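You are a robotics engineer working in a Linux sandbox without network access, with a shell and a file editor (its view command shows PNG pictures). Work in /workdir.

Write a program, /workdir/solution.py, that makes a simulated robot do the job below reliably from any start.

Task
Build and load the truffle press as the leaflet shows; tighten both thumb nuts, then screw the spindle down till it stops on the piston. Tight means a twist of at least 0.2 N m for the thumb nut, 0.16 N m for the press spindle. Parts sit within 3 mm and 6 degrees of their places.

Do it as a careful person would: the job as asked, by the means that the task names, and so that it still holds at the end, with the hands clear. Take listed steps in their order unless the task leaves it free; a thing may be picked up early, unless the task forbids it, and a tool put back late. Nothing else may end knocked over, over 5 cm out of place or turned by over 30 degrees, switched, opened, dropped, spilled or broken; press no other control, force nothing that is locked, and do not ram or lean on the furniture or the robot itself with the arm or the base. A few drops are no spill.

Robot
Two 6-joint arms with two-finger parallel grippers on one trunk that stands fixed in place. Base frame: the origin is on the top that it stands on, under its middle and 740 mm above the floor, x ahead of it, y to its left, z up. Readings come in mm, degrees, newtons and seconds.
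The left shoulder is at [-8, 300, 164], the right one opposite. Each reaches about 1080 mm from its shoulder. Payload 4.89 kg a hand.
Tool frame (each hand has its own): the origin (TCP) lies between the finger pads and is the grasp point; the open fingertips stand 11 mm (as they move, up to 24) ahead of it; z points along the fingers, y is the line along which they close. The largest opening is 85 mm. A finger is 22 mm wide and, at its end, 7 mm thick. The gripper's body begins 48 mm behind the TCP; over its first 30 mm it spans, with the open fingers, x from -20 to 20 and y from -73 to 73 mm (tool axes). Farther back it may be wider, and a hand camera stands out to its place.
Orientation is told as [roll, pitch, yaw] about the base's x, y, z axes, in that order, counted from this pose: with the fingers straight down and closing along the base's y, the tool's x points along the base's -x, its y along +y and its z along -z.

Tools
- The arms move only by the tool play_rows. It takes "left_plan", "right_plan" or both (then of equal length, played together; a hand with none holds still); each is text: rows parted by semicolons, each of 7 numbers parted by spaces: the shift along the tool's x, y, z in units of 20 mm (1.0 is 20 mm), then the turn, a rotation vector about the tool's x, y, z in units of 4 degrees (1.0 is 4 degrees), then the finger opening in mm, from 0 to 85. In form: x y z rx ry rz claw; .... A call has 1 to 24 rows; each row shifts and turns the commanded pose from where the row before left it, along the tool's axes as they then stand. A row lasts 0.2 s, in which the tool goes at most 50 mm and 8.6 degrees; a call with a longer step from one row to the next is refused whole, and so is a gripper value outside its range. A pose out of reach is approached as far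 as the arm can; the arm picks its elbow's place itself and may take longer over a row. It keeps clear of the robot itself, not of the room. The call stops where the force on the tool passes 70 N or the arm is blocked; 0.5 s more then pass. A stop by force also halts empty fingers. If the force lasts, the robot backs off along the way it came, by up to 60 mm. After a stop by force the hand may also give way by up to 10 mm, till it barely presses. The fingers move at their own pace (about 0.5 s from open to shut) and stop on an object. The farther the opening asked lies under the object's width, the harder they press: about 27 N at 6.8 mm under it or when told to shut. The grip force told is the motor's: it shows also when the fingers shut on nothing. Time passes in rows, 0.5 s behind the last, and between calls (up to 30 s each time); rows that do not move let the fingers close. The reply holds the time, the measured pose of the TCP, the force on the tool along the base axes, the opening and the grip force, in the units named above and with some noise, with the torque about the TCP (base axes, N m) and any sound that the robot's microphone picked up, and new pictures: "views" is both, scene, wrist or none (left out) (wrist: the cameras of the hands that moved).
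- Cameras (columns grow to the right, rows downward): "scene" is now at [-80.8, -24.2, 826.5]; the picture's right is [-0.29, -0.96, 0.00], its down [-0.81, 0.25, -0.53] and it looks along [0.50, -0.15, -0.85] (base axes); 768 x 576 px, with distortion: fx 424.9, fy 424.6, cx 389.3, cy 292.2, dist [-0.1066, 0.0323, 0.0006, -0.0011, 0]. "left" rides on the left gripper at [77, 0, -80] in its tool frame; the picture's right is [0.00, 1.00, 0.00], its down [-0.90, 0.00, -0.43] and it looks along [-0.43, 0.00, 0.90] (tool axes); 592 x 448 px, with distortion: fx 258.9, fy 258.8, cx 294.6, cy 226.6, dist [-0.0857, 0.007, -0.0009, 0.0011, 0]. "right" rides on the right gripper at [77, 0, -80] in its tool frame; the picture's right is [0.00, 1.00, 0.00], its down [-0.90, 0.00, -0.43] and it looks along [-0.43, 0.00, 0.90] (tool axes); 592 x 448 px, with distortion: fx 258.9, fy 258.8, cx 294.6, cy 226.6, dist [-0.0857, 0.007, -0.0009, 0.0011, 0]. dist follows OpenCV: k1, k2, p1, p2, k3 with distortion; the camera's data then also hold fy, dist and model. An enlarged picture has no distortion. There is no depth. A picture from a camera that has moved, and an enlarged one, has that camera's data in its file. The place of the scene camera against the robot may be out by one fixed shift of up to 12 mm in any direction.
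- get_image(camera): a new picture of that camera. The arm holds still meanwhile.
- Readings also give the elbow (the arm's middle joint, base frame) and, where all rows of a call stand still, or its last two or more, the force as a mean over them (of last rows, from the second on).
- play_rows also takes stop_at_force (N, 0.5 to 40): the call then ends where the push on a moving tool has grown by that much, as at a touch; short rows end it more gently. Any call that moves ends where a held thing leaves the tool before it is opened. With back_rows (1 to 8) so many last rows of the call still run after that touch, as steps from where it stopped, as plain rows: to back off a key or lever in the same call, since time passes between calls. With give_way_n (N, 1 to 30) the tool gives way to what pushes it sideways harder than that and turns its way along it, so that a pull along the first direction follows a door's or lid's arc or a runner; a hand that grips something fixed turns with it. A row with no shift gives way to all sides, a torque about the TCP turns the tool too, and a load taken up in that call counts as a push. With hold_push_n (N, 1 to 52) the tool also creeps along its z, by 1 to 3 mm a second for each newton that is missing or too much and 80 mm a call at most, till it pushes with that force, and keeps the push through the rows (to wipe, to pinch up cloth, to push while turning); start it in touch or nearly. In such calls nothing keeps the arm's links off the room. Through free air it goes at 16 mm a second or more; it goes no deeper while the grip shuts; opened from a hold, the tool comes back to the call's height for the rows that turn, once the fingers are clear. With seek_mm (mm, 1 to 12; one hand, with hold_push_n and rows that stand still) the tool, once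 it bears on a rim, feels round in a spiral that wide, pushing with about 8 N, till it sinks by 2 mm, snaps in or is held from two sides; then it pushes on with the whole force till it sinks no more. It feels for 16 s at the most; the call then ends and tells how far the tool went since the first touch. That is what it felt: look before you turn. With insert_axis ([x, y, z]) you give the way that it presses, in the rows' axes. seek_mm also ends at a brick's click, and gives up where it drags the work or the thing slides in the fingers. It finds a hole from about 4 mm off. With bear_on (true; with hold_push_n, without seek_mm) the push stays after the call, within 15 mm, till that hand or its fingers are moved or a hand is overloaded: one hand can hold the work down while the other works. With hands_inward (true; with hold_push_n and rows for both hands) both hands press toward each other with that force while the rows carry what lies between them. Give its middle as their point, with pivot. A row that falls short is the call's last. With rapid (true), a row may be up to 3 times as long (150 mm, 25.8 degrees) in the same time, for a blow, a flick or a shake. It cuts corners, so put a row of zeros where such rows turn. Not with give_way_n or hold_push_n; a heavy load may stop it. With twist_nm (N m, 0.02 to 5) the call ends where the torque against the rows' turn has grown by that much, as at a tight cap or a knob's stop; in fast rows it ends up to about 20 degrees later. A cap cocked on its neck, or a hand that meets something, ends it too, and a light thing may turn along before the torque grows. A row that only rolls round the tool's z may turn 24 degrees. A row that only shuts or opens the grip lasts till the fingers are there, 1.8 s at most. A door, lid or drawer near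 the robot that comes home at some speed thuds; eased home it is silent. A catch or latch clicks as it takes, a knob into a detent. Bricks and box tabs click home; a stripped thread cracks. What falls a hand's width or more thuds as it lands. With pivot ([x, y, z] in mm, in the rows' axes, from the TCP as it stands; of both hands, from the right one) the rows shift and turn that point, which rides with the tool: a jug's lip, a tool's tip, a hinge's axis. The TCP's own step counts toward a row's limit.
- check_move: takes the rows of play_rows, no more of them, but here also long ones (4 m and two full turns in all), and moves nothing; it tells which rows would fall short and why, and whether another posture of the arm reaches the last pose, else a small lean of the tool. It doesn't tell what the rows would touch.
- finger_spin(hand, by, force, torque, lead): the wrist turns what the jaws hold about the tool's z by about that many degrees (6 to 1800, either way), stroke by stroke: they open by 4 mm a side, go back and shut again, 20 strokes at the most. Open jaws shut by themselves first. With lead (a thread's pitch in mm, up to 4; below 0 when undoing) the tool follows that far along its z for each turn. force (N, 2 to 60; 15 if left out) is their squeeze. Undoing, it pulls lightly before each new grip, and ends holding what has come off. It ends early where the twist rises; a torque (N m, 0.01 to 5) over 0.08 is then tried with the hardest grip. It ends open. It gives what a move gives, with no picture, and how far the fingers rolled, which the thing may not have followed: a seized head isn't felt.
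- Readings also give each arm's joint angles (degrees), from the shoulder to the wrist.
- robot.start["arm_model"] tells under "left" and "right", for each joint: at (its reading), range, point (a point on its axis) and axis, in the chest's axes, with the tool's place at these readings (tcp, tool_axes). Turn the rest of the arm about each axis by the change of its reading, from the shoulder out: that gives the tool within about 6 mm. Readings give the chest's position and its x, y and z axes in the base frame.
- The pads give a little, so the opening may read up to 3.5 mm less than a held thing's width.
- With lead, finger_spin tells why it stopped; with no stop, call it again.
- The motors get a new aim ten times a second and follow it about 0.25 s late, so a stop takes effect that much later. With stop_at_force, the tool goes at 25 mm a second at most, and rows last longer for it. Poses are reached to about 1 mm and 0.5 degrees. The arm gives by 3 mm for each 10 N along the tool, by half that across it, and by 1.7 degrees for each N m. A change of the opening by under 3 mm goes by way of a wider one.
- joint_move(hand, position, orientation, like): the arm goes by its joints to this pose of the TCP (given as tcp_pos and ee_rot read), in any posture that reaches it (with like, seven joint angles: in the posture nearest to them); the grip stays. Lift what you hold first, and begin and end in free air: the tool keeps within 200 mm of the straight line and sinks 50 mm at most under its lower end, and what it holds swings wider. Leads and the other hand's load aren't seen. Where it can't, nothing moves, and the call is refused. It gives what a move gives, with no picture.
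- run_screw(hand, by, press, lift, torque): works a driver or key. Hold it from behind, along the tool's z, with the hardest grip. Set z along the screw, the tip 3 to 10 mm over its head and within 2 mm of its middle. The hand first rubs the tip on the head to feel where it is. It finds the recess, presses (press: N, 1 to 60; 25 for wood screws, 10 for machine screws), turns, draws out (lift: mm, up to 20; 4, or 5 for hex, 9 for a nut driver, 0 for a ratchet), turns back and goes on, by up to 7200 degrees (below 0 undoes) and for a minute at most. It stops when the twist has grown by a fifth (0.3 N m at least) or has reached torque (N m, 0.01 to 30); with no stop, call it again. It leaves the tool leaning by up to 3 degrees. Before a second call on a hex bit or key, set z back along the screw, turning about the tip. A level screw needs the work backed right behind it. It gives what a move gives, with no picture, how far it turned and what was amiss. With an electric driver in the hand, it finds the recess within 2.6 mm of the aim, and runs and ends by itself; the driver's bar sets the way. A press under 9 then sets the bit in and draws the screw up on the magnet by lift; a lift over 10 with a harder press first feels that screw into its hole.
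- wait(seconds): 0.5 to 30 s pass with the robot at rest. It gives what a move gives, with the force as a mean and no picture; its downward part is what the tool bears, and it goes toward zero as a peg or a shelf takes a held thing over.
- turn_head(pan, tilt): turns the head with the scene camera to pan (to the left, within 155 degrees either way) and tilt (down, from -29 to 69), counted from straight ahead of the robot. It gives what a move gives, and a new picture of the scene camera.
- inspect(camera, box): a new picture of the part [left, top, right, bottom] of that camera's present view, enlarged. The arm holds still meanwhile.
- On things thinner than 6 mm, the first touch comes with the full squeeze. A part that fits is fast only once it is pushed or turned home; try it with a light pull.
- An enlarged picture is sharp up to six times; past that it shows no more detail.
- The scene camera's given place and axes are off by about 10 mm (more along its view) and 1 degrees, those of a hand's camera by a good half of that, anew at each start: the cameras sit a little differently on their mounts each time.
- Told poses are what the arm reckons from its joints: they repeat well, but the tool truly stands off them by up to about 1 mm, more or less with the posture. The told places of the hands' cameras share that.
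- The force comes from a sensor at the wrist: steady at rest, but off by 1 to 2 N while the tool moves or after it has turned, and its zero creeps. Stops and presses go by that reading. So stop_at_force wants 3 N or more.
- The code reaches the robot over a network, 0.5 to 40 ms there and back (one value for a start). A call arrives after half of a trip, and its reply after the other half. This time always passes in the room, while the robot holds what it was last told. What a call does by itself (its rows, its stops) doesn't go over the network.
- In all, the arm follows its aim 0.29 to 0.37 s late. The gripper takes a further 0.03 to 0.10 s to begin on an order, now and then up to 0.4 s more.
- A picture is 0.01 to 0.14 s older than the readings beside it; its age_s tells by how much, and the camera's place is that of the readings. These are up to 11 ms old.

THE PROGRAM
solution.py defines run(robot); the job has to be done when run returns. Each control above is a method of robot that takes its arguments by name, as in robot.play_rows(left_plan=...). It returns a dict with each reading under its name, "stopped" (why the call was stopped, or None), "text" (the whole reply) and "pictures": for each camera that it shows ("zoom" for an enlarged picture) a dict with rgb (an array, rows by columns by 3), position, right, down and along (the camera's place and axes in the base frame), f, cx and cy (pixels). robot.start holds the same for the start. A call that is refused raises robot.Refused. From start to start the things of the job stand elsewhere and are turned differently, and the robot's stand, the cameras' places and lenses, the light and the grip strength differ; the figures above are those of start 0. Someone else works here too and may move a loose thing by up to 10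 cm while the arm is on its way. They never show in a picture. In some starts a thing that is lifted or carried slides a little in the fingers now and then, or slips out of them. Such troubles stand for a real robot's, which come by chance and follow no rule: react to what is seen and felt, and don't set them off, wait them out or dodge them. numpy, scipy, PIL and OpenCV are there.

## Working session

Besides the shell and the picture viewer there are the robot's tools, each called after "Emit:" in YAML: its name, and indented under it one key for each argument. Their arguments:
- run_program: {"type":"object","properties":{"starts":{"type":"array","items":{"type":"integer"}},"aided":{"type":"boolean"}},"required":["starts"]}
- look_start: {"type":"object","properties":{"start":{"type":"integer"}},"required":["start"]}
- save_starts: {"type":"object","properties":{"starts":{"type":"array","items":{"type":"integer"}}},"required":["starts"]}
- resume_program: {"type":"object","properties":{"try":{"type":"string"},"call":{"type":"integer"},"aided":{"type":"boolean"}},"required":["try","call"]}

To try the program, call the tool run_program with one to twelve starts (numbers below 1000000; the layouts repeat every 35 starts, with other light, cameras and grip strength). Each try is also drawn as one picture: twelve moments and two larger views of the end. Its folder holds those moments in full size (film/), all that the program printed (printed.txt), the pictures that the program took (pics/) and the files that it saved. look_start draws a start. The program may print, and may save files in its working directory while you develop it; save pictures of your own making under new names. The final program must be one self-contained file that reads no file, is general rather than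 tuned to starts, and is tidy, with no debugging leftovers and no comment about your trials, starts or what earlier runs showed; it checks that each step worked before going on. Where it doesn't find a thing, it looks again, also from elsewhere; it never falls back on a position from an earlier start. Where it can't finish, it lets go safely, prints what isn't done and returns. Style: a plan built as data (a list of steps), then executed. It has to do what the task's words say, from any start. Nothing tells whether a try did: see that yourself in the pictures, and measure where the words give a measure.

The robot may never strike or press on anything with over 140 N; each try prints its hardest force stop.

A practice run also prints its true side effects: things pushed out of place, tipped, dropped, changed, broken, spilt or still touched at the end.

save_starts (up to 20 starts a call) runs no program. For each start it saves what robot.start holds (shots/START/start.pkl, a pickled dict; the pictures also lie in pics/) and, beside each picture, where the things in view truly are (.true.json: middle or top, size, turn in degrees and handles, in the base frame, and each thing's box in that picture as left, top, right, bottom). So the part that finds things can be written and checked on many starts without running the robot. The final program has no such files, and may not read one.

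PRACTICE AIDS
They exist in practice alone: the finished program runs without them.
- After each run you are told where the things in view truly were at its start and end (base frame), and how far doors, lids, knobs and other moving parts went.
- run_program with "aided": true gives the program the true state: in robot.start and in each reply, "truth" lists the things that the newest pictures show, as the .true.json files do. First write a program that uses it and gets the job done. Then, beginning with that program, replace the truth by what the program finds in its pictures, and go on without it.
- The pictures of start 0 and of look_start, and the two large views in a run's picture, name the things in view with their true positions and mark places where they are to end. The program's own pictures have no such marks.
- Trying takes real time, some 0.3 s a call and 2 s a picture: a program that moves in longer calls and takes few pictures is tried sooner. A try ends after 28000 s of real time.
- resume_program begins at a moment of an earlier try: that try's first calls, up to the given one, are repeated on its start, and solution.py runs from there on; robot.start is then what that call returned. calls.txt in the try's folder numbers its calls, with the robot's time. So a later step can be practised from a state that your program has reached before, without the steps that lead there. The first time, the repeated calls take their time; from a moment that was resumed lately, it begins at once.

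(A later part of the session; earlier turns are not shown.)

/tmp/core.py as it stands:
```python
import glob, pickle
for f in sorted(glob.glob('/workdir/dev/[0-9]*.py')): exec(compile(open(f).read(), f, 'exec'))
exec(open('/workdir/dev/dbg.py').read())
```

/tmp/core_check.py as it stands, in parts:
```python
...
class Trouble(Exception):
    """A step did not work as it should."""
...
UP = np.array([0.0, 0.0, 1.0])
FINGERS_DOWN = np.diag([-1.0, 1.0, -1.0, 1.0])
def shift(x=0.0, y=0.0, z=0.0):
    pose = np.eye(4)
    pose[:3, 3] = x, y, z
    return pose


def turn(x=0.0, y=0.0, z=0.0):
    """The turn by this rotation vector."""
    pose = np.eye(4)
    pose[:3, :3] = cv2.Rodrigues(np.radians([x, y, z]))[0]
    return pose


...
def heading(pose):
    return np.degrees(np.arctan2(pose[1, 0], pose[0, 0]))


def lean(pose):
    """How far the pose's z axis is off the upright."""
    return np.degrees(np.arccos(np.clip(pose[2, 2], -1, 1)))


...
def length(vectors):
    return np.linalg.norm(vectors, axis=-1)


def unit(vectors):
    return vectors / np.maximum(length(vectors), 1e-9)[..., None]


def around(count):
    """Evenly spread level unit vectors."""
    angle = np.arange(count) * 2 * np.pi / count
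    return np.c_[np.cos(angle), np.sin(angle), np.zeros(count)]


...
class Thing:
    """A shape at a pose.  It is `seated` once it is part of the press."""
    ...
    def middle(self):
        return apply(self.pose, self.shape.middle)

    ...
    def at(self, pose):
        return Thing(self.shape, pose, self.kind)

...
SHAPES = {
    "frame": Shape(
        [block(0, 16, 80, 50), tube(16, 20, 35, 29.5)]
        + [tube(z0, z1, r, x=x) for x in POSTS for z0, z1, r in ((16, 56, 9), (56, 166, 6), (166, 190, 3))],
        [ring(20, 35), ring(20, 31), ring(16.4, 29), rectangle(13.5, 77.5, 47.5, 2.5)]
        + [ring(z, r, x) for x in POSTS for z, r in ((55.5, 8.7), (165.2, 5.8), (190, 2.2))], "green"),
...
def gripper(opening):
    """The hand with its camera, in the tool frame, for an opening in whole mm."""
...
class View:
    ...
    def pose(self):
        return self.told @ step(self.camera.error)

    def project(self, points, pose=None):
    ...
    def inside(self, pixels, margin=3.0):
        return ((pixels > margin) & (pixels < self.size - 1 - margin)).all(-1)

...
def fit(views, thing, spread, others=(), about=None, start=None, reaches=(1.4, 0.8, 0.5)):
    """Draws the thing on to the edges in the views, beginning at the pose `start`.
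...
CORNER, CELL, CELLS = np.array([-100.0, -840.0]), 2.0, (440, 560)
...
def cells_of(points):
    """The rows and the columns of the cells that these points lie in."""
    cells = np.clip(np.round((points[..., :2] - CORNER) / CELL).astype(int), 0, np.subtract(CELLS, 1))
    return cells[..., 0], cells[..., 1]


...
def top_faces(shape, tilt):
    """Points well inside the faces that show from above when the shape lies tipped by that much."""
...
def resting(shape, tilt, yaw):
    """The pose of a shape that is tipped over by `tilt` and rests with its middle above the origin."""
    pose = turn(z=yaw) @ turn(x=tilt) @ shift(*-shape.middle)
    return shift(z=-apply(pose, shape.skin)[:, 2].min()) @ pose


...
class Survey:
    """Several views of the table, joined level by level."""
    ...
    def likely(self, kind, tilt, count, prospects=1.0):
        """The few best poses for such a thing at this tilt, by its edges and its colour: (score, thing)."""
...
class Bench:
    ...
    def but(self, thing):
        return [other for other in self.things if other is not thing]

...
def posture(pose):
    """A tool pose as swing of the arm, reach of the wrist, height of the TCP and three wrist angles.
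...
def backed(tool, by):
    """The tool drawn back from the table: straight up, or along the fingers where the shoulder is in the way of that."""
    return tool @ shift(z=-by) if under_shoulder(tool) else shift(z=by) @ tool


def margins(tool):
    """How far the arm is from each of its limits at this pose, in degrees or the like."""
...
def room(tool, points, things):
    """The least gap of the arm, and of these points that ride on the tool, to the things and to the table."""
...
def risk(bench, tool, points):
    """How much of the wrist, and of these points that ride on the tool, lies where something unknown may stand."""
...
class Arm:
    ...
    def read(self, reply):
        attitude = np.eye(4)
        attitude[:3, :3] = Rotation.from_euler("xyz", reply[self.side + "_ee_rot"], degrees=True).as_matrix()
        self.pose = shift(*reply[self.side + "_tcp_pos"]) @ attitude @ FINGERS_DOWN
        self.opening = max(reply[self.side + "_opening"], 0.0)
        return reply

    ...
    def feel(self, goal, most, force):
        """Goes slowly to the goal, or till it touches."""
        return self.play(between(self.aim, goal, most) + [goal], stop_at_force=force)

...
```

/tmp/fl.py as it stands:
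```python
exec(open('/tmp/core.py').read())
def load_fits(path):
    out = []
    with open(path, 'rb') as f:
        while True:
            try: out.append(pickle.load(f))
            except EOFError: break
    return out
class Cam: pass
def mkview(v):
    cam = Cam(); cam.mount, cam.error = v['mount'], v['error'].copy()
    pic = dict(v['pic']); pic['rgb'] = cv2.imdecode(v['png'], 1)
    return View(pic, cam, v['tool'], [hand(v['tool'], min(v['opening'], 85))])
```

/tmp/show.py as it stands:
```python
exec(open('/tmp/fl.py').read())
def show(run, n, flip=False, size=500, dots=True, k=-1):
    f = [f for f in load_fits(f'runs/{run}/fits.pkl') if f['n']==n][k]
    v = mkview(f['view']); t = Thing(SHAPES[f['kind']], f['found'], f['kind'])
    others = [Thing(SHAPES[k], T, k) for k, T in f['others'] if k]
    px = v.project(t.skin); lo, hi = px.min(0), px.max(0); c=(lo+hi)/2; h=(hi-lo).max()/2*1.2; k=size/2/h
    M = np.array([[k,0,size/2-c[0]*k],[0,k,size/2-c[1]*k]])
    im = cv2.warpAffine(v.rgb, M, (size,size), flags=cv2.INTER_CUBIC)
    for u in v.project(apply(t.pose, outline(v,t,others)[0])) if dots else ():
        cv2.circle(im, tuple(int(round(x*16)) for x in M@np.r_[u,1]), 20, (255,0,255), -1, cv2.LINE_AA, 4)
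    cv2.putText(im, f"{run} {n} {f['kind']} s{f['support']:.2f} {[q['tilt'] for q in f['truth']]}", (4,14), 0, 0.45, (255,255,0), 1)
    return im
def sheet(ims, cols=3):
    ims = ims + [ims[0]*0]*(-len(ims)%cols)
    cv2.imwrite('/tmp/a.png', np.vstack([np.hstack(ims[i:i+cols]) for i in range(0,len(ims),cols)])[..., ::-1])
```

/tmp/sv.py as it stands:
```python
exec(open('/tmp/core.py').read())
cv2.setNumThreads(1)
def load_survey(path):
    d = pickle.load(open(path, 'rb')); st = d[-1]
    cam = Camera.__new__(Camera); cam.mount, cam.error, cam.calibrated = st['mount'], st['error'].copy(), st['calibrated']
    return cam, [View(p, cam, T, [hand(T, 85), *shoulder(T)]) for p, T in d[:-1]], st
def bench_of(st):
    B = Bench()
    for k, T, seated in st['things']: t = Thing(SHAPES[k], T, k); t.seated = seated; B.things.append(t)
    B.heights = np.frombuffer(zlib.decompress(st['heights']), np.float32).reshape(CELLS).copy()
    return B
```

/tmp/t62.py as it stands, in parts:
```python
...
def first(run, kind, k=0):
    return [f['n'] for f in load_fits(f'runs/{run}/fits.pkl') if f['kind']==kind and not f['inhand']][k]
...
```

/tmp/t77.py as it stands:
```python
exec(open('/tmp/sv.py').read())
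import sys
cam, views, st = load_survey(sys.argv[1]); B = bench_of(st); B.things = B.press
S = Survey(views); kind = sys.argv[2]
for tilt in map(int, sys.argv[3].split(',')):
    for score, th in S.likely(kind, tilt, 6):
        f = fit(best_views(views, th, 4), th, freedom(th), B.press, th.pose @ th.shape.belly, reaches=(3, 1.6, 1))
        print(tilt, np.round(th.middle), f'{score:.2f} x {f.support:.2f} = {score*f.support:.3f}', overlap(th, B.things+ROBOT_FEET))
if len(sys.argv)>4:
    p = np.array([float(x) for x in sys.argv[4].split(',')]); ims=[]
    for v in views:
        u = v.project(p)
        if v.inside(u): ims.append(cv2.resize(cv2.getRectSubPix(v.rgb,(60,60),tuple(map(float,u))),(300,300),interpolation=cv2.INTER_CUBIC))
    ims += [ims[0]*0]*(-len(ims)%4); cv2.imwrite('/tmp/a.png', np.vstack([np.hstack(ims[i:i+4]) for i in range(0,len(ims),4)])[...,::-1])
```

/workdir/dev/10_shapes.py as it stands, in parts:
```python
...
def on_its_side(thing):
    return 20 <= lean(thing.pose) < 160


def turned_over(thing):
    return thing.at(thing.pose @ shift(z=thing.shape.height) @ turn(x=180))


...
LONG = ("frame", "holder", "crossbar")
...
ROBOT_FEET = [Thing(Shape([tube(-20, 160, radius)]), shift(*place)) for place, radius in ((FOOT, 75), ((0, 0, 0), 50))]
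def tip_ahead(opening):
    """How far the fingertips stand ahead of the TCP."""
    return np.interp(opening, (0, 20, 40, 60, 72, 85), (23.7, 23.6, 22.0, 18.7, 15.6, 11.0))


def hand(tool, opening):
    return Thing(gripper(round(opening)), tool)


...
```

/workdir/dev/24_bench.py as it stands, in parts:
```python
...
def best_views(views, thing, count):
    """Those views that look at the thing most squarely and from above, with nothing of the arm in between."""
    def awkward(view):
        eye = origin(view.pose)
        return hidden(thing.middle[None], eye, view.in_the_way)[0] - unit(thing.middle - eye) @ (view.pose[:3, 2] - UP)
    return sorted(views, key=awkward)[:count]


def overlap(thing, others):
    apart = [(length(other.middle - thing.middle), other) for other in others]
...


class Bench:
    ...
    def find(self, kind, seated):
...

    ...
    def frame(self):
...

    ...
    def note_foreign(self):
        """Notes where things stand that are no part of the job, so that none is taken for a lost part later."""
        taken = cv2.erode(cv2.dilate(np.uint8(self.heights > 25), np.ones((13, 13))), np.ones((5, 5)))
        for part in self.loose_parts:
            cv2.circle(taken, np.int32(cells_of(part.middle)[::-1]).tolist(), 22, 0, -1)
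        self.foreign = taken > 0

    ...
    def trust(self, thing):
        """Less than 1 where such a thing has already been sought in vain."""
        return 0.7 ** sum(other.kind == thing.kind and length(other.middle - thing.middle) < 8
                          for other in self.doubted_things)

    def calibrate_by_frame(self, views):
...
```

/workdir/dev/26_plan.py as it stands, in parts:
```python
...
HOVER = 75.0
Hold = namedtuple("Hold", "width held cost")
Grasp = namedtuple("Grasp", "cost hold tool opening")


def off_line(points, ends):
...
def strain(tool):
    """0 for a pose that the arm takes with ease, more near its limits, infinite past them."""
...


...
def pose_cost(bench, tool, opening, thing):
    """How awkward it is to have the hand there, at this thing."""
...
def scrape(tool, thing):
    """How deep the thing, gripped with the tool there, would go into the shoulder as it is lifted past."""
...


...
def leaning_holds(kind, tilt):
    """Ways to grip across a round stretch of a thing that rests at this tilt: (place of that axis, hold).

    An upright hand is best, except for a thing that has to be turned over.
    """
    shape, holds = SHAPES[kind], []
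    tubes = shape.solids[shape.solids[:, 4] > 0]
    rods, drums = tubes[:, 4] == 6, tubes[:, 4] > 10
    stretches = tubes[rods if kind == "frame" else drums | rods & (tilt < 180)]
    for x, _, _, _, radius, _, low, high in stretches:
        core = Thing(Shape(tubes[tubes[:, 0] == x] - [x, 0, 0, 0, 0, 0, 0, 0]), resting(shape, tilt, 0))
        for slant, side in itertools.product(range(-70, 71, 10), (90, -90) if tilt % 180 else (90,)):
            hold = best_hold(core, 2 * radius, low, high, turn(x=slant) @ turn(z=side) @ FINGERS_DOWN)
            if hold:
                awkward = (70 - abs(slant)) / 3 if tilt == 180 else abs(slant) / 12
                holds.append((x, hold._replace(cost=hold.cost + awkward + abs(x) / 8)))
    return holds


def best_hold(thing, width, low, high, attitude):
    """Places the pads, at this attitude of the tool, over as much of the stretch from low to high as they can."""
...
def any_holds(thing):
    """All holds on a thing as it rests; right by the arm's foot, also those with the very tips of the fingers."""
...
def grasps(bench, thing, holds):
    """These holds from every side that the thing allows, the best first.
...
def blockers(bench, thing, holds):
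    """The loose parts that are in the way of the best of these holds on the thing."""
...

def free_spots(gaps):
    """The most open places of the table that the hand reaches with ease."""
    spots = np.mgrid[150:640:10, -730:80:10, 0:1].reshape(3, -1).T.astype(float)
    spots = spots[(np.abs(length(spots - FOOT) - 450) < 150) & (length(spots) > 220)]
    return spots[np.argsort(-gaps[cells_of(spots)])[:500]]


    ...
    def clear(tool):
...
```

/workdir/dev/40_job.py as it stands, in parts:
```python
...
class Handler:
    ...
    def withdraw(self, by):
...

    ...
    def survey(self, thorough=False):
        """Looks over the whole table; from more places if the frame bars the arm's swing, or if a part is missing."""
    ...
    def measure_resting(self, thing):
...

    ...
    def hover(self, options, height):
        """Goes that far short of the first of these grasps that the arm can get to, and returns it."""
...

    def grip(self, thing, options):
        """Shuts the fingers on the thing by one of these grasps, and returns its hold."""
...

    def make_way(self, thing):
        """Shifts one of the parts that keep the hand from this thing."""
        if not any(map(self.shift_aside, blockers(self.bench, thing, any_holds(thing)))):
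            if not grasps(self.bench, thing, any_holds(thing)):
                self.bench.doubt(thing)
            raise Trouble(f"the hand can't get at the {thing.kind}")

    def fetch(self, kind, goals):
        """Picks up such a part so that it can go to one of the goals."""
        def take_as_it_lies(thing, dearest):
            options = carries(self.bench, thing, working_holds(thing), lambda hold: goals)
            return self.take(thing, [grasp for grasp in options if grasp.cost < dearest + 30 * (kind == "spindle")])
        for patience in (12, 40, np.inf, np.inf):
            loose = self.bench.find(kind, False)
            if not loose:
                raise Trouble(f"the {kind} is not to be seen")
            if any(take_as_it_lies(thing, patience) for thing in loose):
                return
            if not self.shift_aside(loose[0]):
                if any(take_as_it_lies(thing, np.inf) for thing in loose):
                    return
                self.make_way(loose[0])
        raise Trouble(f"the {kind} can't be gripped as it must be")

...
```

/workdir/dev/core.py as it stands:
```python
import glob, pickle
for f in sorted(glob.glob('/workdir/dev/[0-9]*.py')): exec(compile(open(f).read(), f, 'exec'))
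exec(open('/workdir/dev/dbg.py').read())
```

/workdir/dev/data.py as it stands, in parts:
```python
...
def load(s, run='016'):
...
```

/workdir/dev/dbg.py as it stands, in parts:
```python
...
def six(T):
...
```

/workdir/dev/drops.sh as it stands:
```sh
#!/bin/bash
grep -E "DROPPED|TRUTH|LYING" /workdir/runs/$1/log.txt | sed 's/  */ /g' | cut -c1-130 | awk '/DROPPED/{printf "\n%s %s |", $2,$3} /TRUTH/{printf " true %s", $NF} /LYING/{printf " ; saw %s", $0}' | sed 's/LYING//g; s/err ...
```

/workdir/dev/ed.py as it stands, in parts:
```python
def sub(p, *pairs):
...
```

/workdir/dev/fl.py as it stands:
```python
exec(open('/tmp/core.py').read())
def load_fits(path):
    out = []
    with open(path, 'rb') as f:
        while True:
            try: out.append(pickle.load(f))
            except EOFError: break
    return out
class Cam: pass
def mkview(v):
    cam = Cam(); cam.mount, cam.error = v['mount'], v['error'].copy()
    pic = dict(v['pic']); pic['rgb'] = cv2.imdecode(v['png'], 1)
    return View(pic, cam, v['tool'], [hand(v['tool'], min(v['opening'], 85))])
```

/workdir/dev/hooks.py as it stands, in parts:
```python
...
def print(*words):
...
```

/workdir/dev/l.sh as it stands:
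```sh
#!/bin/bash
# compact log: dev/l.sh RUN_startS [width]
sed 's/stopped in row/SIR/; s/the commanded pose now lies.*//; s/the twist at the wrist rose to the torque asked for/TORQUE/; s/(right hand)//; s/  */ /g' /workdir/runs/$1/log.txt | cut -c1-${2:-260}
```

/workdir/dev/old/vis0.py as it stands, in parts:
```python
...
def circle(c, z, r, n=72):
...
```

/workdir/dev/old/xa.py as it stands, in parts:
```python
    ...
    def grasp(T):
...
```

```bash
cd /workdir; for s in 39 42 53; do echo "== $s"; grep -E "Trouble|FAILED|TRUTH|DROPPED" runs/033_start$s/log.txt | sed 's/  */ /g' | grep -B9 FAILED | cut -c1-130; done; grep -E "TRUTH" runs/034_start88/log.txt | tail -2; dev/l.sh 034_start88 150 | grep -E "FIT.*nut|Trouble" | tail -16 | head -8; ls runs/033_start42 runs/033_start53 runs/033_start39 | grep state | tr '\n' ' ' | sed 's/state//g; s/.pkl//g'
```

```text
== 39
== [497] t=836.2 Trouble: something is in the way of the fingers at the piston
 TRUTH press piston [221.0, 50.0, 12.0] -54.0 0
 DROPPED crossbar 11 [ 520. -250. 120.]
 TRUTH press crossbar [550.0, -290.0, 7.0] -54.0 180
== [610] t=1030.4 Trouble: test drop of crossbar
== [722] t=1255.5 Trouble: something is in the way of the fingers at the crossbar
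== [764] t=1329.6 Trouble: something is in the way of the fingers at the crossbar
== [806] t=1405.1 Trouble: something is in the way of the fingers at the crossbar
== [848] t=1482.0 Trouble: something is in the way of the fingers at the crossbar
== [848] t=1482.0 FAILED crossbar on the posts something is in the way of the fingers at the crossbar
== 42
== [244] t=488.0 Trouble: test drop of die
 TRUTH brass die [220.0, -91.0, 8.0] 28.0 0
 DROPPED barrel 9 [599.49 -40.11 285.35]
 TRUTH press barrel [536.0, 45.0, 25.0] 62.0 90
== [326] t=640.4 Trouble: test drop of barrel
== [364] t=711.6 Trouble: the barrel is not where it should be
== [406] t=785.5 Trouble: something is in the way of the fingers at the barrel
== [463] t=893.4 Trouble: the barrel is not where it should be
== [516] t=981.4 Trouble: the barrel is not to be seen
== [516] t=981.4 FAILED barrel on the die the barrel is not to be seen
--
== [614] t=1166.2 Trouble: test drop of piston
 TRUTH press piston [200.0, 110.0, 12.0] 5.0 0
 DROPPED crossbar 11 [ 381.71 -241.98 232.3 ]
 TRUTH press crossbar [426.0, -227.0, 25.0] 91.0 13
== [711] t=1355.6 Trouble: test drop of crossbar
== [763] t=1450.2 Trouble: the crossbar is not to be seen
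== [815] t=1554.3 Trouble: the crossbar is not to be seen
== [865] t=1669.9 Trouble: the crossbar is not to be seen
== [917] t=1784.6 Trouble: the crossbar is not to be seen
== [917] t=1784.6 FAILED crossbar on the posts the crossbar is not to be seen
== 53
== [365] t=637.2 Trouble: test drop of roll
 TRUTH chilled paste roll [380.0, -200.0, 29.0] -59.0 180
 DROPPED piston 7 [ 260.81 -438.58 132.78]
 TRUTH press piston [237.0, -482.0, 12.0] 74.0 180
== [445] t=775.6 Trouble: test drop of piston
== [549] t=989.6 Trouble: the hand can't get at the piston
== [602] t=1079.3 Trouble: the piston is not to be seen
== [654] t=1179.2 Trouble: the piston is not to be seen
== [706] t=1297.3 Trouble: the piston is not to be seen
== [706] t=1297.3 FAILED piston on the roll the piston is not to be seen
 FIT[597] nut s0.33 d[-0.66 -2.15 8.42 -8.93 0.59 -0. ] at [ 584.01 -643.74 10.44 72.64 0.16 -89.03] err [ 50.38 -382.88 -175.17] true tilt 0 yaw -145
== [597] t=1311.3 Trouble: the nut is not where it should be
 FIT[655] nut s0.63 d[ -2.28 0.78 -14.34 -0.01 0.35 -0. ] at [ 502.27 -162.26 168.36 -0.01 0.35 103.23] err [-23.74 98.78 -11.64] true tilt 0 yaw -145
== [661] t=1432.7 Trouble: the nut is not to be seen
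 FIT[718] nut s0.59 d[ 2.54 -0.33 -13.96 0. 0.04 0. ] at [ 502.38 -157.91 168.74 0. 0.04 102.92] err [-23.62 103.1 -11.26] true tilt 0 yaw -145.0
 FIT[718] nut s0.63 d[ 2.43 -0.38 -14.23 -0.16 0.03 0. ] at [ 502.46 -158. 168.47 -0.16 0.03 102.92] err [-23.56 103. -11.53] true tilt 0 yaw -145.0
== [724] t=1548.3 Trouble: the nut is not to be seen
 FIT[781] nut s0.54 d[ 1.68 -0.69 -14.48 -0.2 0.09 -0. ] at [ 502.96 -158.17 168.22 -0.2 0.09 103.05] err [-23.07 102.84 -11.78] true tilt 0 yaw -145.
003 034 047 101 1072 115 164 178 228 242 331 381 394 443 456 497 595 610 722 764 806 848 863 912 926 976 991 003 053 066 1001 1015 1082 1096 1148 1333 149 163 230 244 312 326 364 406 463 516 532 600 614 697 711 763 815 865 917 933 003 034 047 1087 111 126 175 189 239 253 351 365 430 445 549 602 654 706 722 789 804 872 886 954 968 
```

```bash
cd /workdir; mkdir -p dev/old/c10 && cp dev/[0-9]*.py dev/old/c10/; cat dev/ed.py; cat > /tmp/p1.py <<'E'
exec(open('/workdir/dev/ed.py').read())
sub('24_bench.py', ('''        for part in self.loose_parts:
            cv2.circle(taken, np.int32(cells_of(part.middle)[::-1]).tolist(), 22, 0, -1)
''', '''        for middle, radius in [(part.middle, 44) for part in self.loose_parts] + [(foot.middle, 140) for foot in ROBOT_FEET]:
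            cv2.circle(taken, np.int32(cells_of(middle)[::-1]).tolist(), int(radius / CELL), 0, -1)
'''))
sub('26_plan.py', ('''def free_spots(gaps):''', '''def push_shifts(bench, thing):
    """The shifts along the table that bring a thing into the open and run it into nothing, the best first."""
    gaps, found = bench.gaps(thing), []
    directions = unit(np.outer((-1, 1), thing.pose[:3, 2] * [1, 1, 0])) if on_edge(thing) else around(24)
    for direction, far in itertools.product(directions, (50, 100)):
        gap = gaps[cells_of(thing.skin + np.linspace(0, far, 7)[:, None, None] * direction)]
        blocked = (gap == 0).mean(1)
        if blocked.max() < blocked[0] + 0.03 and (on_edge(thing) or gap[-1].min() > gap[0].min() + 10):
            found.append((gap[-1].min(), far * direction))
    return [by for _, by in sorted(found, key=lambda entry: -entry[0])]


def pushing_grasps(bench, thing, by):
    """Places behind a thing from which the shut fingertips can push it by that shift, or push it over if it is on edge.

    The hand should not lean over the thing, and its camera should face it.
    """
    ahead, skin, found = unit(by), thing.skin, []
    in_line = skin[np.abs((skin - thing.middle) @ np.cross(UP, ahead)) < 25]
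    behind = thing.middle + ahead * (((in_line - thing.middle) @ ahead).min() - 22)
    height = skin[:, 2].max() - 8 if on_edge(thing) else skin[:, 2].min() + 3
    for spin, slant, side in itertools.product(range(0, 360, 20), range(0, 61, 15), range(0, 360, 90)):
        tool = shift(*behind) @ turn(z=spin) @ turn(x=slant) @ turn(z=side) @ FINGERS_DOWN @ shift(z=-tip_ahead(0))
        tool = shift(z=height - hand(tool, 0).skin[:, 2].min()) @ tool
        cost = pose_cost(bench, tool, 0, None) + slant / 12 + 10 * max(-tool[:3, 2] @ ahead, 0) - 3 * tool[:3, 0] @ ahead
        for share in (1, 0.5):
            cost += pose_cost(bench, shift(*share * by) @ tool, 0, thing) / 2 if cost < np.inf else 0
        if cost < np.inf:
            found.append(Grasp(cost, None, tool, 0))
    return sorted(found, key=lambda grasp: grasp.cost)


def free_spots(gaps):'''))
sub('10_shapes.py', ('''def turned_over(thing):''', '''def on_edge(thing):
    return thing.kind in LONG and on_its_side(thing)


def turned_over(thing):'''))
E
python3 /tmp/p1.py; cat > /tmp/t93.py <<'E'
exec(open('/tmp/sv.py').read())
import sys
def test(path, kind, middle=None):
    B = bench_of(pickle.load(open(path,'rb')))
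    th = B.find(kind, False)[0]
    if middle is not None: th.pose = shift(*(np.array(middle)-th.middle)) @ th.pose
    t0=time.time(); S = push_shifts(B, th); print(path, kind, np.round(th.middle), round(lean(th.pose)), len(S), 'shifts', 'grasps', len(grasps(B, th, any_holds(th))))
    n=0
    for by in S:
        G = pushing_grasps(B, th, by)
        print('  ', np.round(by[:2]), len(G), (f'{G[0].cost:.1f}', six(G[0].tool).round(), posture(G[0].tool).round()) if G else '', f'{time.time()-t0:.0f}s')
        n+=bool(G)
        if n>2: break
test('runs/037_start33/state150.pkl','barrel',[168,-380,25])
test('runs/037_start34/state335.pkl','crossbar')
test('runs/033_start42/state406.pkl','barrel')
test('runs/033_start53/state549.pkl','piston')
test('runs/033_start39/state722.pkl','crossbar')
E
python3 /tmp/t93.py
```

```text
def sub(p, *pairs):
    p='/workdir/dev/'+p; s=open(p).read()
    for a,b in pairs:
        assert s.count(a)==1, (p,a,s.count(a)); s=s.replace(a,b)
    open(p,'w').write(s)
runs/037_start33/state150.pkl barrel [ 168. -380.   25.] 92 22 shifts grasps 0
   [97. 26.] 0  1s
   [87. 50.] 0  2s
   [71. 71.] 0  2s
   [100.   0.] 0  2s
   [50. 87.] 0  3s
   [ 97. -26.] 0  3s
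   [26. 97.] 0  4s
   [48. 13.] 0  4s
   [43. 25.] 0  4s
   [50.  0.] 0  5s
   [ 87. -50.] 2 ('8.4', array([ 116., -326.,   23., -180.,  -60., -110.]), array([ 41., 288.,  23.,  57., 115., -15.])) 5s
   [35. 35.] 0  5s
   [ 48. -13.] 0  6s
   [25. 43.] 0  6s
   [  0. 100.] 6 ('9.0', array([ 185., -445.,   24., -135.,    0.,  100.]), array([-26., 261.,  24.,  39., 115.,  63.])) 7s
   [ 43. -25.] 2 ('9.2', array([ 116., -326.,   23., -180.,  -60., -110.]), array([ 41., 288.,  23.,  57., 115., -15.])) 8s
runs/037_start34/state335.pkl crossbar [ 280. -166.   15.] 89 2 shifts grasps 0
   [15. 48.] 225 ('-2.4', array([ 271., -194.,   46., -180.,    0.,   70.]), array([ 21., 279.,  46.,  -0.,  90., 131.])) 7s
   [30. 96.] 221 ('-2.4', array([ 271., -194.,   46., -180.,    0.,   70.]), array([ 21., 279.,  46.,  -0.,  90., 131.])) 12s
runs/033_start42/state406.pkl barrel [536.  45.  26.] 90 6 shifts grasps 34
   [48. 13.] 102 ('10.1', array([ 470.,   27.,   28., -180.,    0.,   70.]), array([ 35., 591.,  28.,  -0.,  90., 145.])) 4s
   [50.  0.] 104 ('27.3', array([450.,  48.,  27., 135.,   0.,  80.]), array([ 52., 528.,  27., -25., 129., 143.])) 7s
   [43. 25.] 91 ('16.1', array([463.,  15.,  27., 135.,   0.,  80.]), array([ 48., 503.,  27., -28., 127., 139.])) 10s
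runs/033_start53/state549.pkl piston [216. 142.  14.] 169 23 shifts grasps 330
   [-97.  26.] 42 ('18.5', array([ 257.,  119.,   27.,  150.,    0., -180.]), array([ 48., 442.,  27., -23.,  70.,  52.])) 6s
   [-87.  50.] 29 ('12.3', array([ 252.,  109.,   27.,  150.,    0., -180.]), array([ 47., 431.,  27., -23.,  70.,  52.])) 8s
   [-100.    0.] 46 ('27.5', array([ 258.,  130.,   27.,  150.,    0., -180.]), array([ 49., 453.,  27., -23.,  71.,  53.])) 10s
runs/033_start39/state722.pkl crossbar [ 588. -373.    7.] 0 1 shifts grasps 180
   [-26.  97.] 15 ('16.3', array([ 603., -464.,   27.,  150.,    0.,  140.]), array([-32., 466.,  27.,  -4.,  60.,   9.])) 8s
```

```bash
cd /workdir; cat > /tmp/p2.py <<'E'
exec(open('/workdir/dev/ed.py').read())
sub('26_plan.py', ('''        for slant, side in itertools.product(range(-70, 71, 10), (90, -90) if tilt % 180 else (90,)):
            hold = best_hold(core, 2 * radius, low, high, turn(x=slant) @ turn(z=side) @ FINGERS_DOWN)
            if hold:
                awkward = (70 - abs(slant)) / 3 if tilt == 180 else abs(slant) / 12
                holds.append((x, hold._replace(cost=hold.cost + awkward + abs(x) / 8)))
''', '''        sides, rolls = ((90, -90), (0, -20, 20)) if tilt % 180 else ((90,), (0,))
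        for slant, side, roll in itertools.product(range(-70, 71, 10), sides, rolls):
            attitude = turn(*roll * core.pose[:3, 2]) @ turn(x=slant) @ turn(z=side) @ FINGERS_DOWN
            hold = best_hold(core, 2 * radius, low, high, attitude)
            if hold:
                awkward = (70 - abs(slant)) / 3 if tilt == 180 else abs(slant) / 12
                holds.append((x, hold._replace(cost=hold.cost + awkward + abs(roll) / 3 + abs(x) / 8)))
'''))
E
python3 /tmp/p2.py; cat > /tmp/t94.py <<'E'
exec(open('/tmp/sv.py').read())
for k,t in (('barrel',90),('cup',90),('roll',90),('piston',90),('piston',128),('nut',90),('spindle',77),('crossbar',90)):
    t0=time.time(); H=leaning_holds(k,t); P=resting(SHAPES[k],t,0)
    r=[abs((P@inverse(h.held))[2,1])>0.1 for x,h in H]
    print(k,t,len(H),sum(r),f'{time.time()-t0:.1f}s', sorted({round(h.cost) for (x,h),q in zip(H,r) if q})[:3])
B = bench_of(pickle.load(open('runs/037_start33/state150.pkl','rb')))
th = B.find('barrel', False)[0]; th.pose = shift(*(np.array([168,-380,25])-th.middle)) @ th.pose
for g in grasps(B, th, any_holds(th))[:8]: print(f'{g.cost:.1f}', g.hold.width, g.opening, six(g.tool), np.round(posture(g.tool)), f'{strain(g.tool):.1f} {scrape(g.tool, th):.1f}', hand(g.tool,g.opening).skin[:,2].min())
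E
python3 /tmp/t94.py
```

```text
barrel 90 78 52 1.6s [8, 9, 10]
cup 90 156 104 0.6s [8, 9, 10]
roll 90 74 48 4.7s [8, 9, 10]
piston 90 124 80 2.1s [8, 9, 10]
piston 128 78 52 2.0s [8, 9, 10]
nut 90 46 20 0.2s [9, 11, 13]
spindle 77 142 92 1.8s [8, 9, 10]
crossbar 90 210 132 0.6s [9, 10, 12]
```

```bash
cd /workdir; cat > /tmp/t95.py <<'E'
exec(open('/tmp/sv.py').read())
B = bench_of(pickle.load(open('runs/037_start33/state150.pkl','rb')))
th = B.find('barrel', False)[0]; th.pose = shift(*(np.array([168,-380,25])-th.middle)) @ th.pose
rows=[]
for roll in (-40,-30,-20,0,20,30,40):
  core=Thing(SHAPES['barrel'], resting(SHAPES['barrel'],90,0))
  for slant, side in itertools.product(range(-70,71,10),(90,-90)):
    hold=best_hold(core,50,0,80,turn(*roll * core.pose[:3, 2]) @ turn(x=slant) @ turn(z=side) @ FINGERS_DOWN)
    if not hold: continue
    tool = th.pose @ inverse(hold.held)
    m = np.min([margins(backed(tool,b)) for b in (0,37,75)],0); skin=gripper(round(hold.width+11)).skin
    rows.append((m.min(), m.argmin(), roll, slant, side, hold.cost, room(tool, skin, B.but(th)), risk(B, tool, skin), np.round(posture(tool))))
for r in sorted(rows, key=lambda r:-r[0])[:16]: print(np.round(r[:8],1), r[8])
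E
python3 /tmp/t95.py; grep -o "press barrel middle[^;]*" runs/037_start33/printed.txt; python3 /tmp/t77.py runs/037_start33/survey202.pkl barrel 90 168,-380,25 | head -1
```

```text
[ 0.5  7.  30.  50.  90.   4.4  4.1  0. ] [ 38. 255.  39.  46. 130. 112.]
[  0.2   7.   30.   50.  -90.    4.4   4.1   0. ] [ 38. 255.  39.  46. 130. -68.]
[-0.   7.  30.  30.  90.   3.1 14.3  0. ] [ 20. 229.  40.  31. 122.  91.]
[ -0.1   7.   30.   30.  -90.    3.1  14.3   0. ] [ 20. 229.  40.  31. 122. -89.]
[ -0.1   7.   30.   40.  -90.    3.8   9.6   0. ] [ 29. 240.  40.  37. 127. -79.]
[-0.1  7.  30.  40.  90.   3.8  9.6  0. ] [ 29. 240.  40.  37. 127. 101.]
[-0.4  7.  30.  20.  90.   2.3 18.4  0. ] [  9. 216.  40.  26. 117.  80.]
[ -0.4   7.   30.   10.  -90.    1.7  21.4   0. ] [  -1.  208.   39.   25.  111. -108.]
[ -0.5   7.   30.   20.  -90.    2.3  18.4   0. ] [   9.  216.   40.   26.  117. -100.]
[-0.5  7.  30.  10.  90.   1.7 21.4  0. ] [ -1. 208.  39.  25. 111.  72.]
[ -1.    7.   20.   70.  -90.    2.4  -0.2   0. ] [ 53. 264.  35.  65. 137. -40.]
[ -1.    7.   20.   60.  -90.    1.5   2.4   0. ] [ 49. 257.  32.  53. 133. -50.]
[-1.3  8.  30.   0.  90.   1.8 24.7  0. ] [-11. 204.  39.  25. 107.  63.]
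[ -1.3   8.   30.    0.  -90.    1.8  24.7   0. ] [ -11.  204.   39.   25.  107. -117.]
[ -1.3   7.   20.   50.  -90.    1.6   9.4   0. ] [ 42. 242.  34.  41. 130. -61.]
[-1.6  7.  20.  50.  90.   1.6  0.1  0. ] [ 42. 242.  34.  41. 130. 119.]
90 [ 170. -380.   25.] 0.51 x 0.65 = 0.332 False
```

View /tmp/a.png

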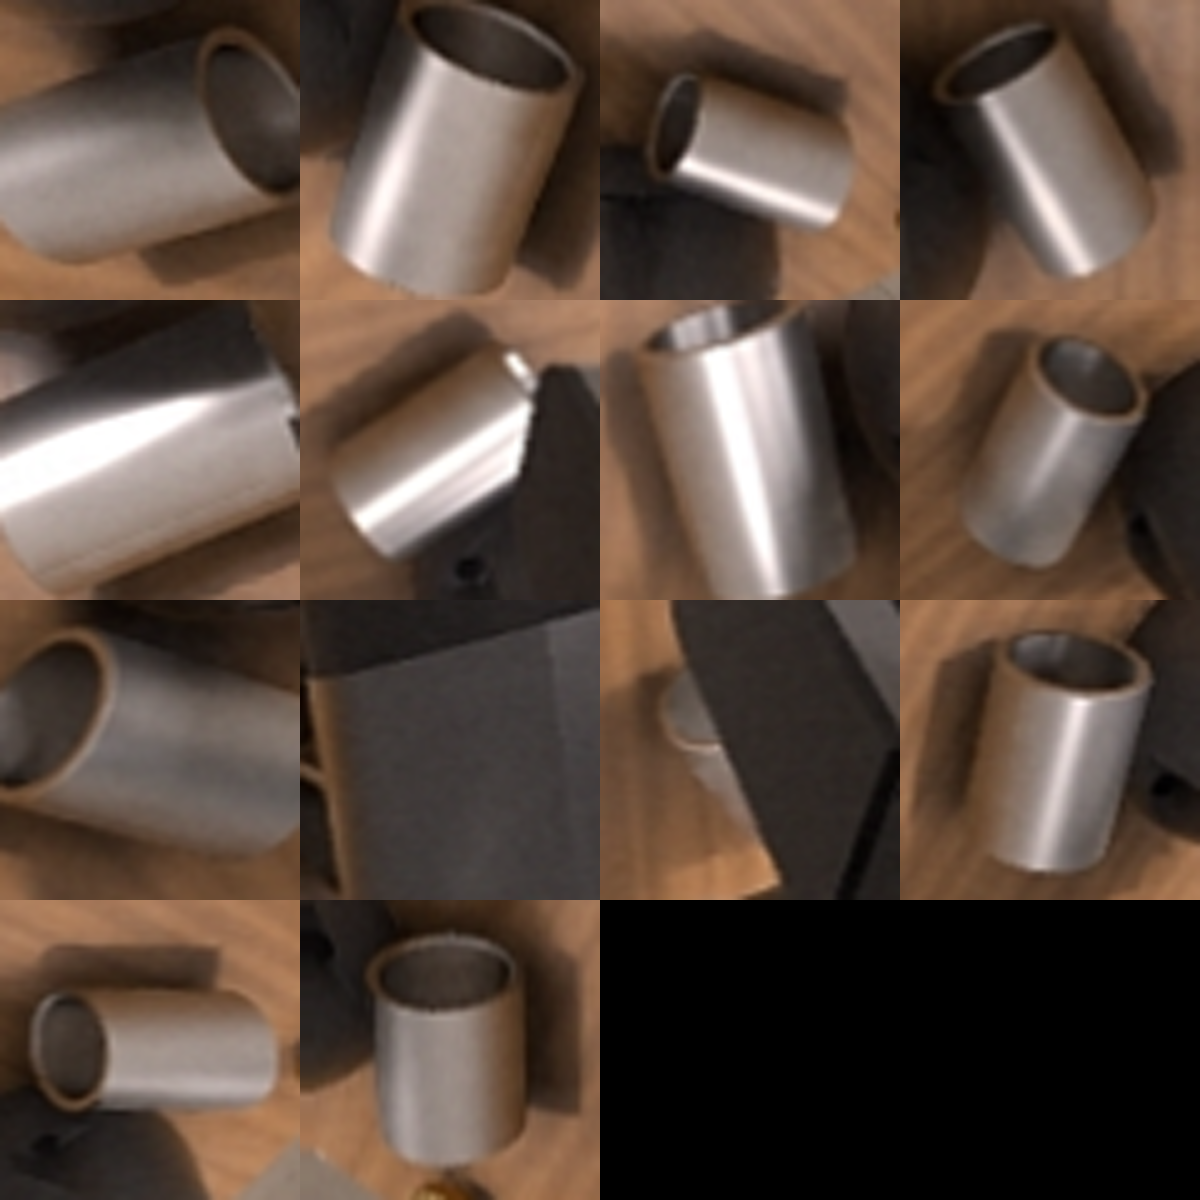

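```bash
cd /workdir; dev/l.sh 033_start42 170 | grep -E "FIT\[(3[3-9][0-9]|4[0-6][0-9])\] barrel" | cut -c1-170; cat > /tmp/t96.py <<'E'
exec(open('/tmp/show.py').read())
F=[f['n'] for f in load_fits('runs/033_start42/fits.pkl') if f['kind']=='barrel' and 330<f['n']<470]
sheet([show('033_start42',n,size=400) for n in sorted(set(F))][:6])
E
python3 /tmp/t96.py
```

```text
 FIT[364] barrel s0.31 d[-3.81 -3.64 2.84 -4.83 3.62 0. ] at [ 570.86 30.03 25.52 87.41 0.01 -116.13] err [-1.02 2.63 2.33] true tilt 90 yaw 62.0
 FIT[403] barrel s0.79 d[ 0.16 -2.05 0.44 -1.55 1.83 0. ] at [ 571.02 26.08 26.62 90.43 -0.05 -117.71] err [-0.39 -0.32 1.32] true tilt 90 yaw 62.0
 FIT[463] barrel s0.33 d[-0.27 -0.61 -0.74 0.42 -0.08 -0. ] at [ 572.31 26.88 24.96 90.28 0. -118.35] err [ 1.11 0.88 -0.24] true tilt 90 yaw 62.0
```

View /tmp/a.png

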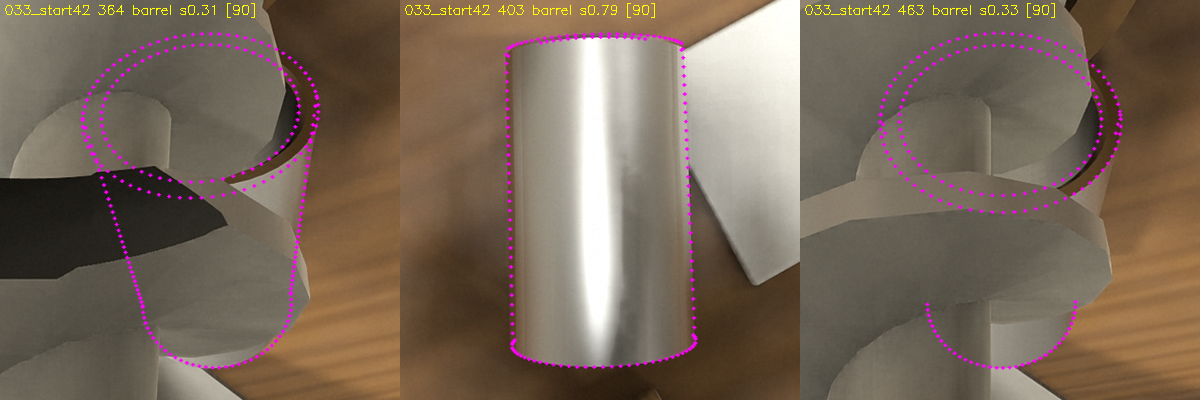

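```bash
cd /workdir; cat > /tmp/p3.py <<'E'
exec(open('/workdir/dev/ed.py').read())
s=open('/workdir/dev/26_plan.py').read()
a=s.index('def pushing_grasps'); b=s.index('def free_spots')
s=s[:a]+'''def pushes_by(bench, thing, by):
    """Places from which the shut fingertips can push a thing by that shift; what is on edge is pushed near its top.

    The hand should not lean over the thing, and its camera should face it.
    """
    ahead, skin, found = unit(by), thing.skin, []
    in_line = skin[np.abs((skin - thing.middle) @ np.cross(UP, ahead)) < 25]
    behind = thing.middle + ahead * (((in_line - thing.middle) @ ahead).min() - 22)
    height = skin[:, 2].max() - 8 if on_edge(thing) else skin[:, 2].min() + 3
    for spin, slant, side in itertools.product(range(0, 360, 20), range(0, 61, 15), range(0, 360, 90)):
        if slant or not side:
            tool = shift(*behind) @ turn(z=spin) @ turn(x=slant) @ turn(z=side) @ FINGERS_DOWN @ shift(z=-tip_ahead(0))
            tool = shift(z=height - hand(tool, 0).skin[:, 2].min()) @ tool
            cost = pose_cost(bench, tool, 0, None) + slant / 12 + 10 * max(-tool[:3, 2] @ ahead, 0) - 3 * tool[:3, 0] @ ahead
            if cost < np.inf:
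                cost += max(pose_cost(bench, shift(*share * by) @ tool, 0, thing) for share in (0.4, 1))
                found.append(Push(cost, by, tool, 0))
    return sorted((push for push in found if push.cost < np.inf), key=lambda push: push.cost)


def pushes(bench, thing):
    """Ways to push a thing into the open, the best first."""
    found = []
    for rank, by in enumerate(push_shifts(bench, thing)):
        found += [push._replace(cost=push.cost + rank / 2) for push in pushes_by(bench, thing, by)[:3]]
        if len(found) > 15:
            break
    return sorted(found, key=lambda push: push.cost)


'''+s[b:]
s=s.replace('''Grasp = namedtuple("Grasp", "cost hold tool opening")
''','''Grasp = namedtuple("Grasp", "cost hold tool opening")
Push = namedtuple("Push", "cost by tool opening")
''')
open('/workdir/dev/26_plan.py','w').write(s)
sub('24_bench.py', ('''        return 0.7 ** sum(other.kind == thing.kind and length(other.middle - thing.middle) < 8
                          for other in self.doubted_things)
''','''        return 0.85 ** sum(other.kind == thing.kind and length(other.middle - thing.middle) < 25
                           for other in self.doubted_things)

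    def mishaps_at(self, thing):
        return sum(length(pose[:2, 3] - thing.middle[:2]) < 60 for pose in self.shunned_poses)
'''))
sub('40_job.py', ('''    def make_way(self, thing):
        """Shifts one of the parts that keep the hand from this thing."""
        if not any(map(self.shift_aside, blockers(self.bench, thing, any_holds(thing)))):
''','''    def push_clear(self, thing):
        """Pushes a loose thing out into the open, or over if it is on edge, and finds it again; tells whether it could."""
        self.arm.grip(0)
        push = not thing.seated and self.hover(pushes(self.bench, thing), HOVER)
        if push:
            self.measure_resting(thing)
            if self.arm.feel(push.tool, 5, 5) and self.arm.pose[2, 3] - push.tool[2, 3] > 5:
                raise Trouble(f"something is in the way of the fingers behind the {thing.kind}")
            self.arm.feel(shift(*push.by + UP) @ self.arm.aim, 5, 8)
            self.withdraw(HOVER)
            self.survey()
        return bool(push)

    def make_way(self, thing):
        """Shifts one of the parts that keep the hand from this thing, or else pushes the thing itself clear."""
        if not any(map(self.shift_aside, blockers(self.bench, thing, any_holds(thing)))) and not self.push_clear(thing):
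'''), ('''                raise Trouble(f"the {kind} is not to be seen")
''','''                raise Trouble(f"the {kind} is not to be seen")
            if patience == 12 and self.bench.mishaps_at(loose[0]) > 2 and self.push_clear(loose[0]):
                continue
'''))
E
python3 /tmp/p3.py; cat > /tmp/t97.py <<'E'
exec(open('/tmp/sv.py').read())
cam, views, st = load_survey('runs/033_start42/survey763.pkl'); B = bench_of(st); B.things = B.press
print([t.kind for t in B.things], six(B.frame.pose))
S = Survey(views)
_resting = resting
for kind in ('crossbar','holder','nut','die'):
  for level in (8,16):
    top_faces(SHAPES[kind],0)
    resting = lambda s,t,y: shift(z=level) @ _resting(s,t,y)
    m = np.zeros(CELLS,np.float32); cv2.circle(m, np.int32(cells_of(B.frame.middle)[::-1]).tolist(), 60, 1, -1)
    for score, th in S.likely(kind, 0, 3, m):
        f = fit(best_views(views, th, 4), th, (5,5,8,10,10,5*(kind in LONG)), B.press, th.pose @ th.shape.belly, reaches=(5, 3, 1.6, 1))
        t=th.at(f.pose)
        print(kind, level, np.round(th.middle), np.round(t.middle), round(lean(t.pose)), round(heading(t.pose)), f'{score:.2f} x {f.support:.2f} = {score*f.support:.3f}', overlap(th, B.things), overlap(t, B.things))
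    resting=_resting
p=np.array([426,-227,25.]); ims=[]
for v in views:
    u = v.project(p)
    if v.inside(u): ims.append(cv2.resize(cv2.getRectSubPix(v.rgb,(130,130),tuple(map(float,u))),(300,300),interpolation=cv2.INTER_CUBIC))
ims=ims[:8]; ims += [ims[0]*0]*(-len(ims)%4); cv2.imwrite('/tmp/a.png', np.vstack([np.hstack(ims[i:i+4]) for i in range(0,len(ims),4)])[...,::-1])
E
python3 /tmp/t97.py
```

```text
['frame'] [ 381.75 -241.98    0.      0.      0.     85.52]
crossbar 8 [ 430. -230.   15.] [ 430. -230.   17.] 11 91 0.27 x 0.31 = 0.084 True True
crossbar 8 [ 342. -252.   15.] [ 341. -252.   13.] 4 85 0.24 x 0.22 = 0.052 True True
crossbar 8 [ 344. -222.   15.] [ 344. -222.   13.] 7 86 0.22 x 0.22 = 0.049 True True
crossbar 16 [ 428. -226.   23.] [ 427. -226.   25.] 13 91 0.48 x 0.66 = 0.320 False False
crossbar 16 [ 428. -278.   23.] [ 426. -278.   24.] 7 90 0.30 x 0.25 = 0.074 False False
crossbar 16 [ 428. -174.   23.] [ 428. -173.   20.] 8 90 0.24 x 0.26 = 0.064 False True
holder 8 [ 274. -190.   17.] [ 273. -190.   17.] 1 10 0.21 x 0.19 = 0.039 False False
holder 8 [ 306. -224.   17.] [ 306. -222.   15.] 6 135 0.12 x 0.17 = 0.022 True True
holder 8 [ 282. -240.   17.] [ 281. -239.   17.] 5 99 0.11 x 0.15 = 0.017 False False
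holder 16 [ 272. -196.   25.] [ 271. -196.   24.] 1 165 0.22 x 0.19 = 0.042 False False
holder 16 [ 296. -236.   25.] [ 296. -236.   25.] 2 116 0.10 x 0.18 = 0.018 False False
holder 16 [ 276. -240.   25.] [ 276. -241.   23.] 5 93 0.09 x 0.15 = 0.014 False False
nut 8 [ 478. -246.   16.] [ 478. -246.   10.] 10 0 0.36 x 0.52 = 0.185 False False
nut 8 [ 496. -278.   16.] [ 495. -276.   17.] 22 2 0.09 x 0.19 = 0.017 False False
nut 8 [ 474. -222.   16.] [ 473. -222.   21.] 7 0 0.08 x 0.21 = 0.017 False False
nut 16 [ 478. -250.   24.] [ 479. -251.   22.] 6 0 0.18 x 0.31 = 0.056 False False
nut 16 [ 470. -230.   24.] [ 468. -229.   28.] 10 0 0.13 x 0.26 = 0.034 False False
nut 16 [ 494. -284.   24.] [ 490. -283.   25.] 9 0 0.12 x 0.20 = 0.025 False False
die 8 [ 472. -250.   16.] [ 471. -250.   16.] 6 0 0.17 x 0.24 = 0.041 False False
die 8 [ 474. -230.   16.] [ 474. -230.   16.] 4 0 0.11 x 0.18 = 0.021 False False
die 8 [ 494. -284.   16.] [ 494. -282.   16.] 1 0 0.08 x 0.20 = 0.016 False False
die 16 [ 472. -256.   24.] [ 473. -257.   25.] 9 0 0.14 x 0.22 = 0.031 False False
die 16 [ 474. -236.   24.] [ 473. -234.   24.] 10 0 0.13 x 0.24 = 0.031 False False
die 16 [ 494. -284.   24.] [ 493. -283.   21.] 5 0 0.11 x 0.17 = 0.018 False False
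```

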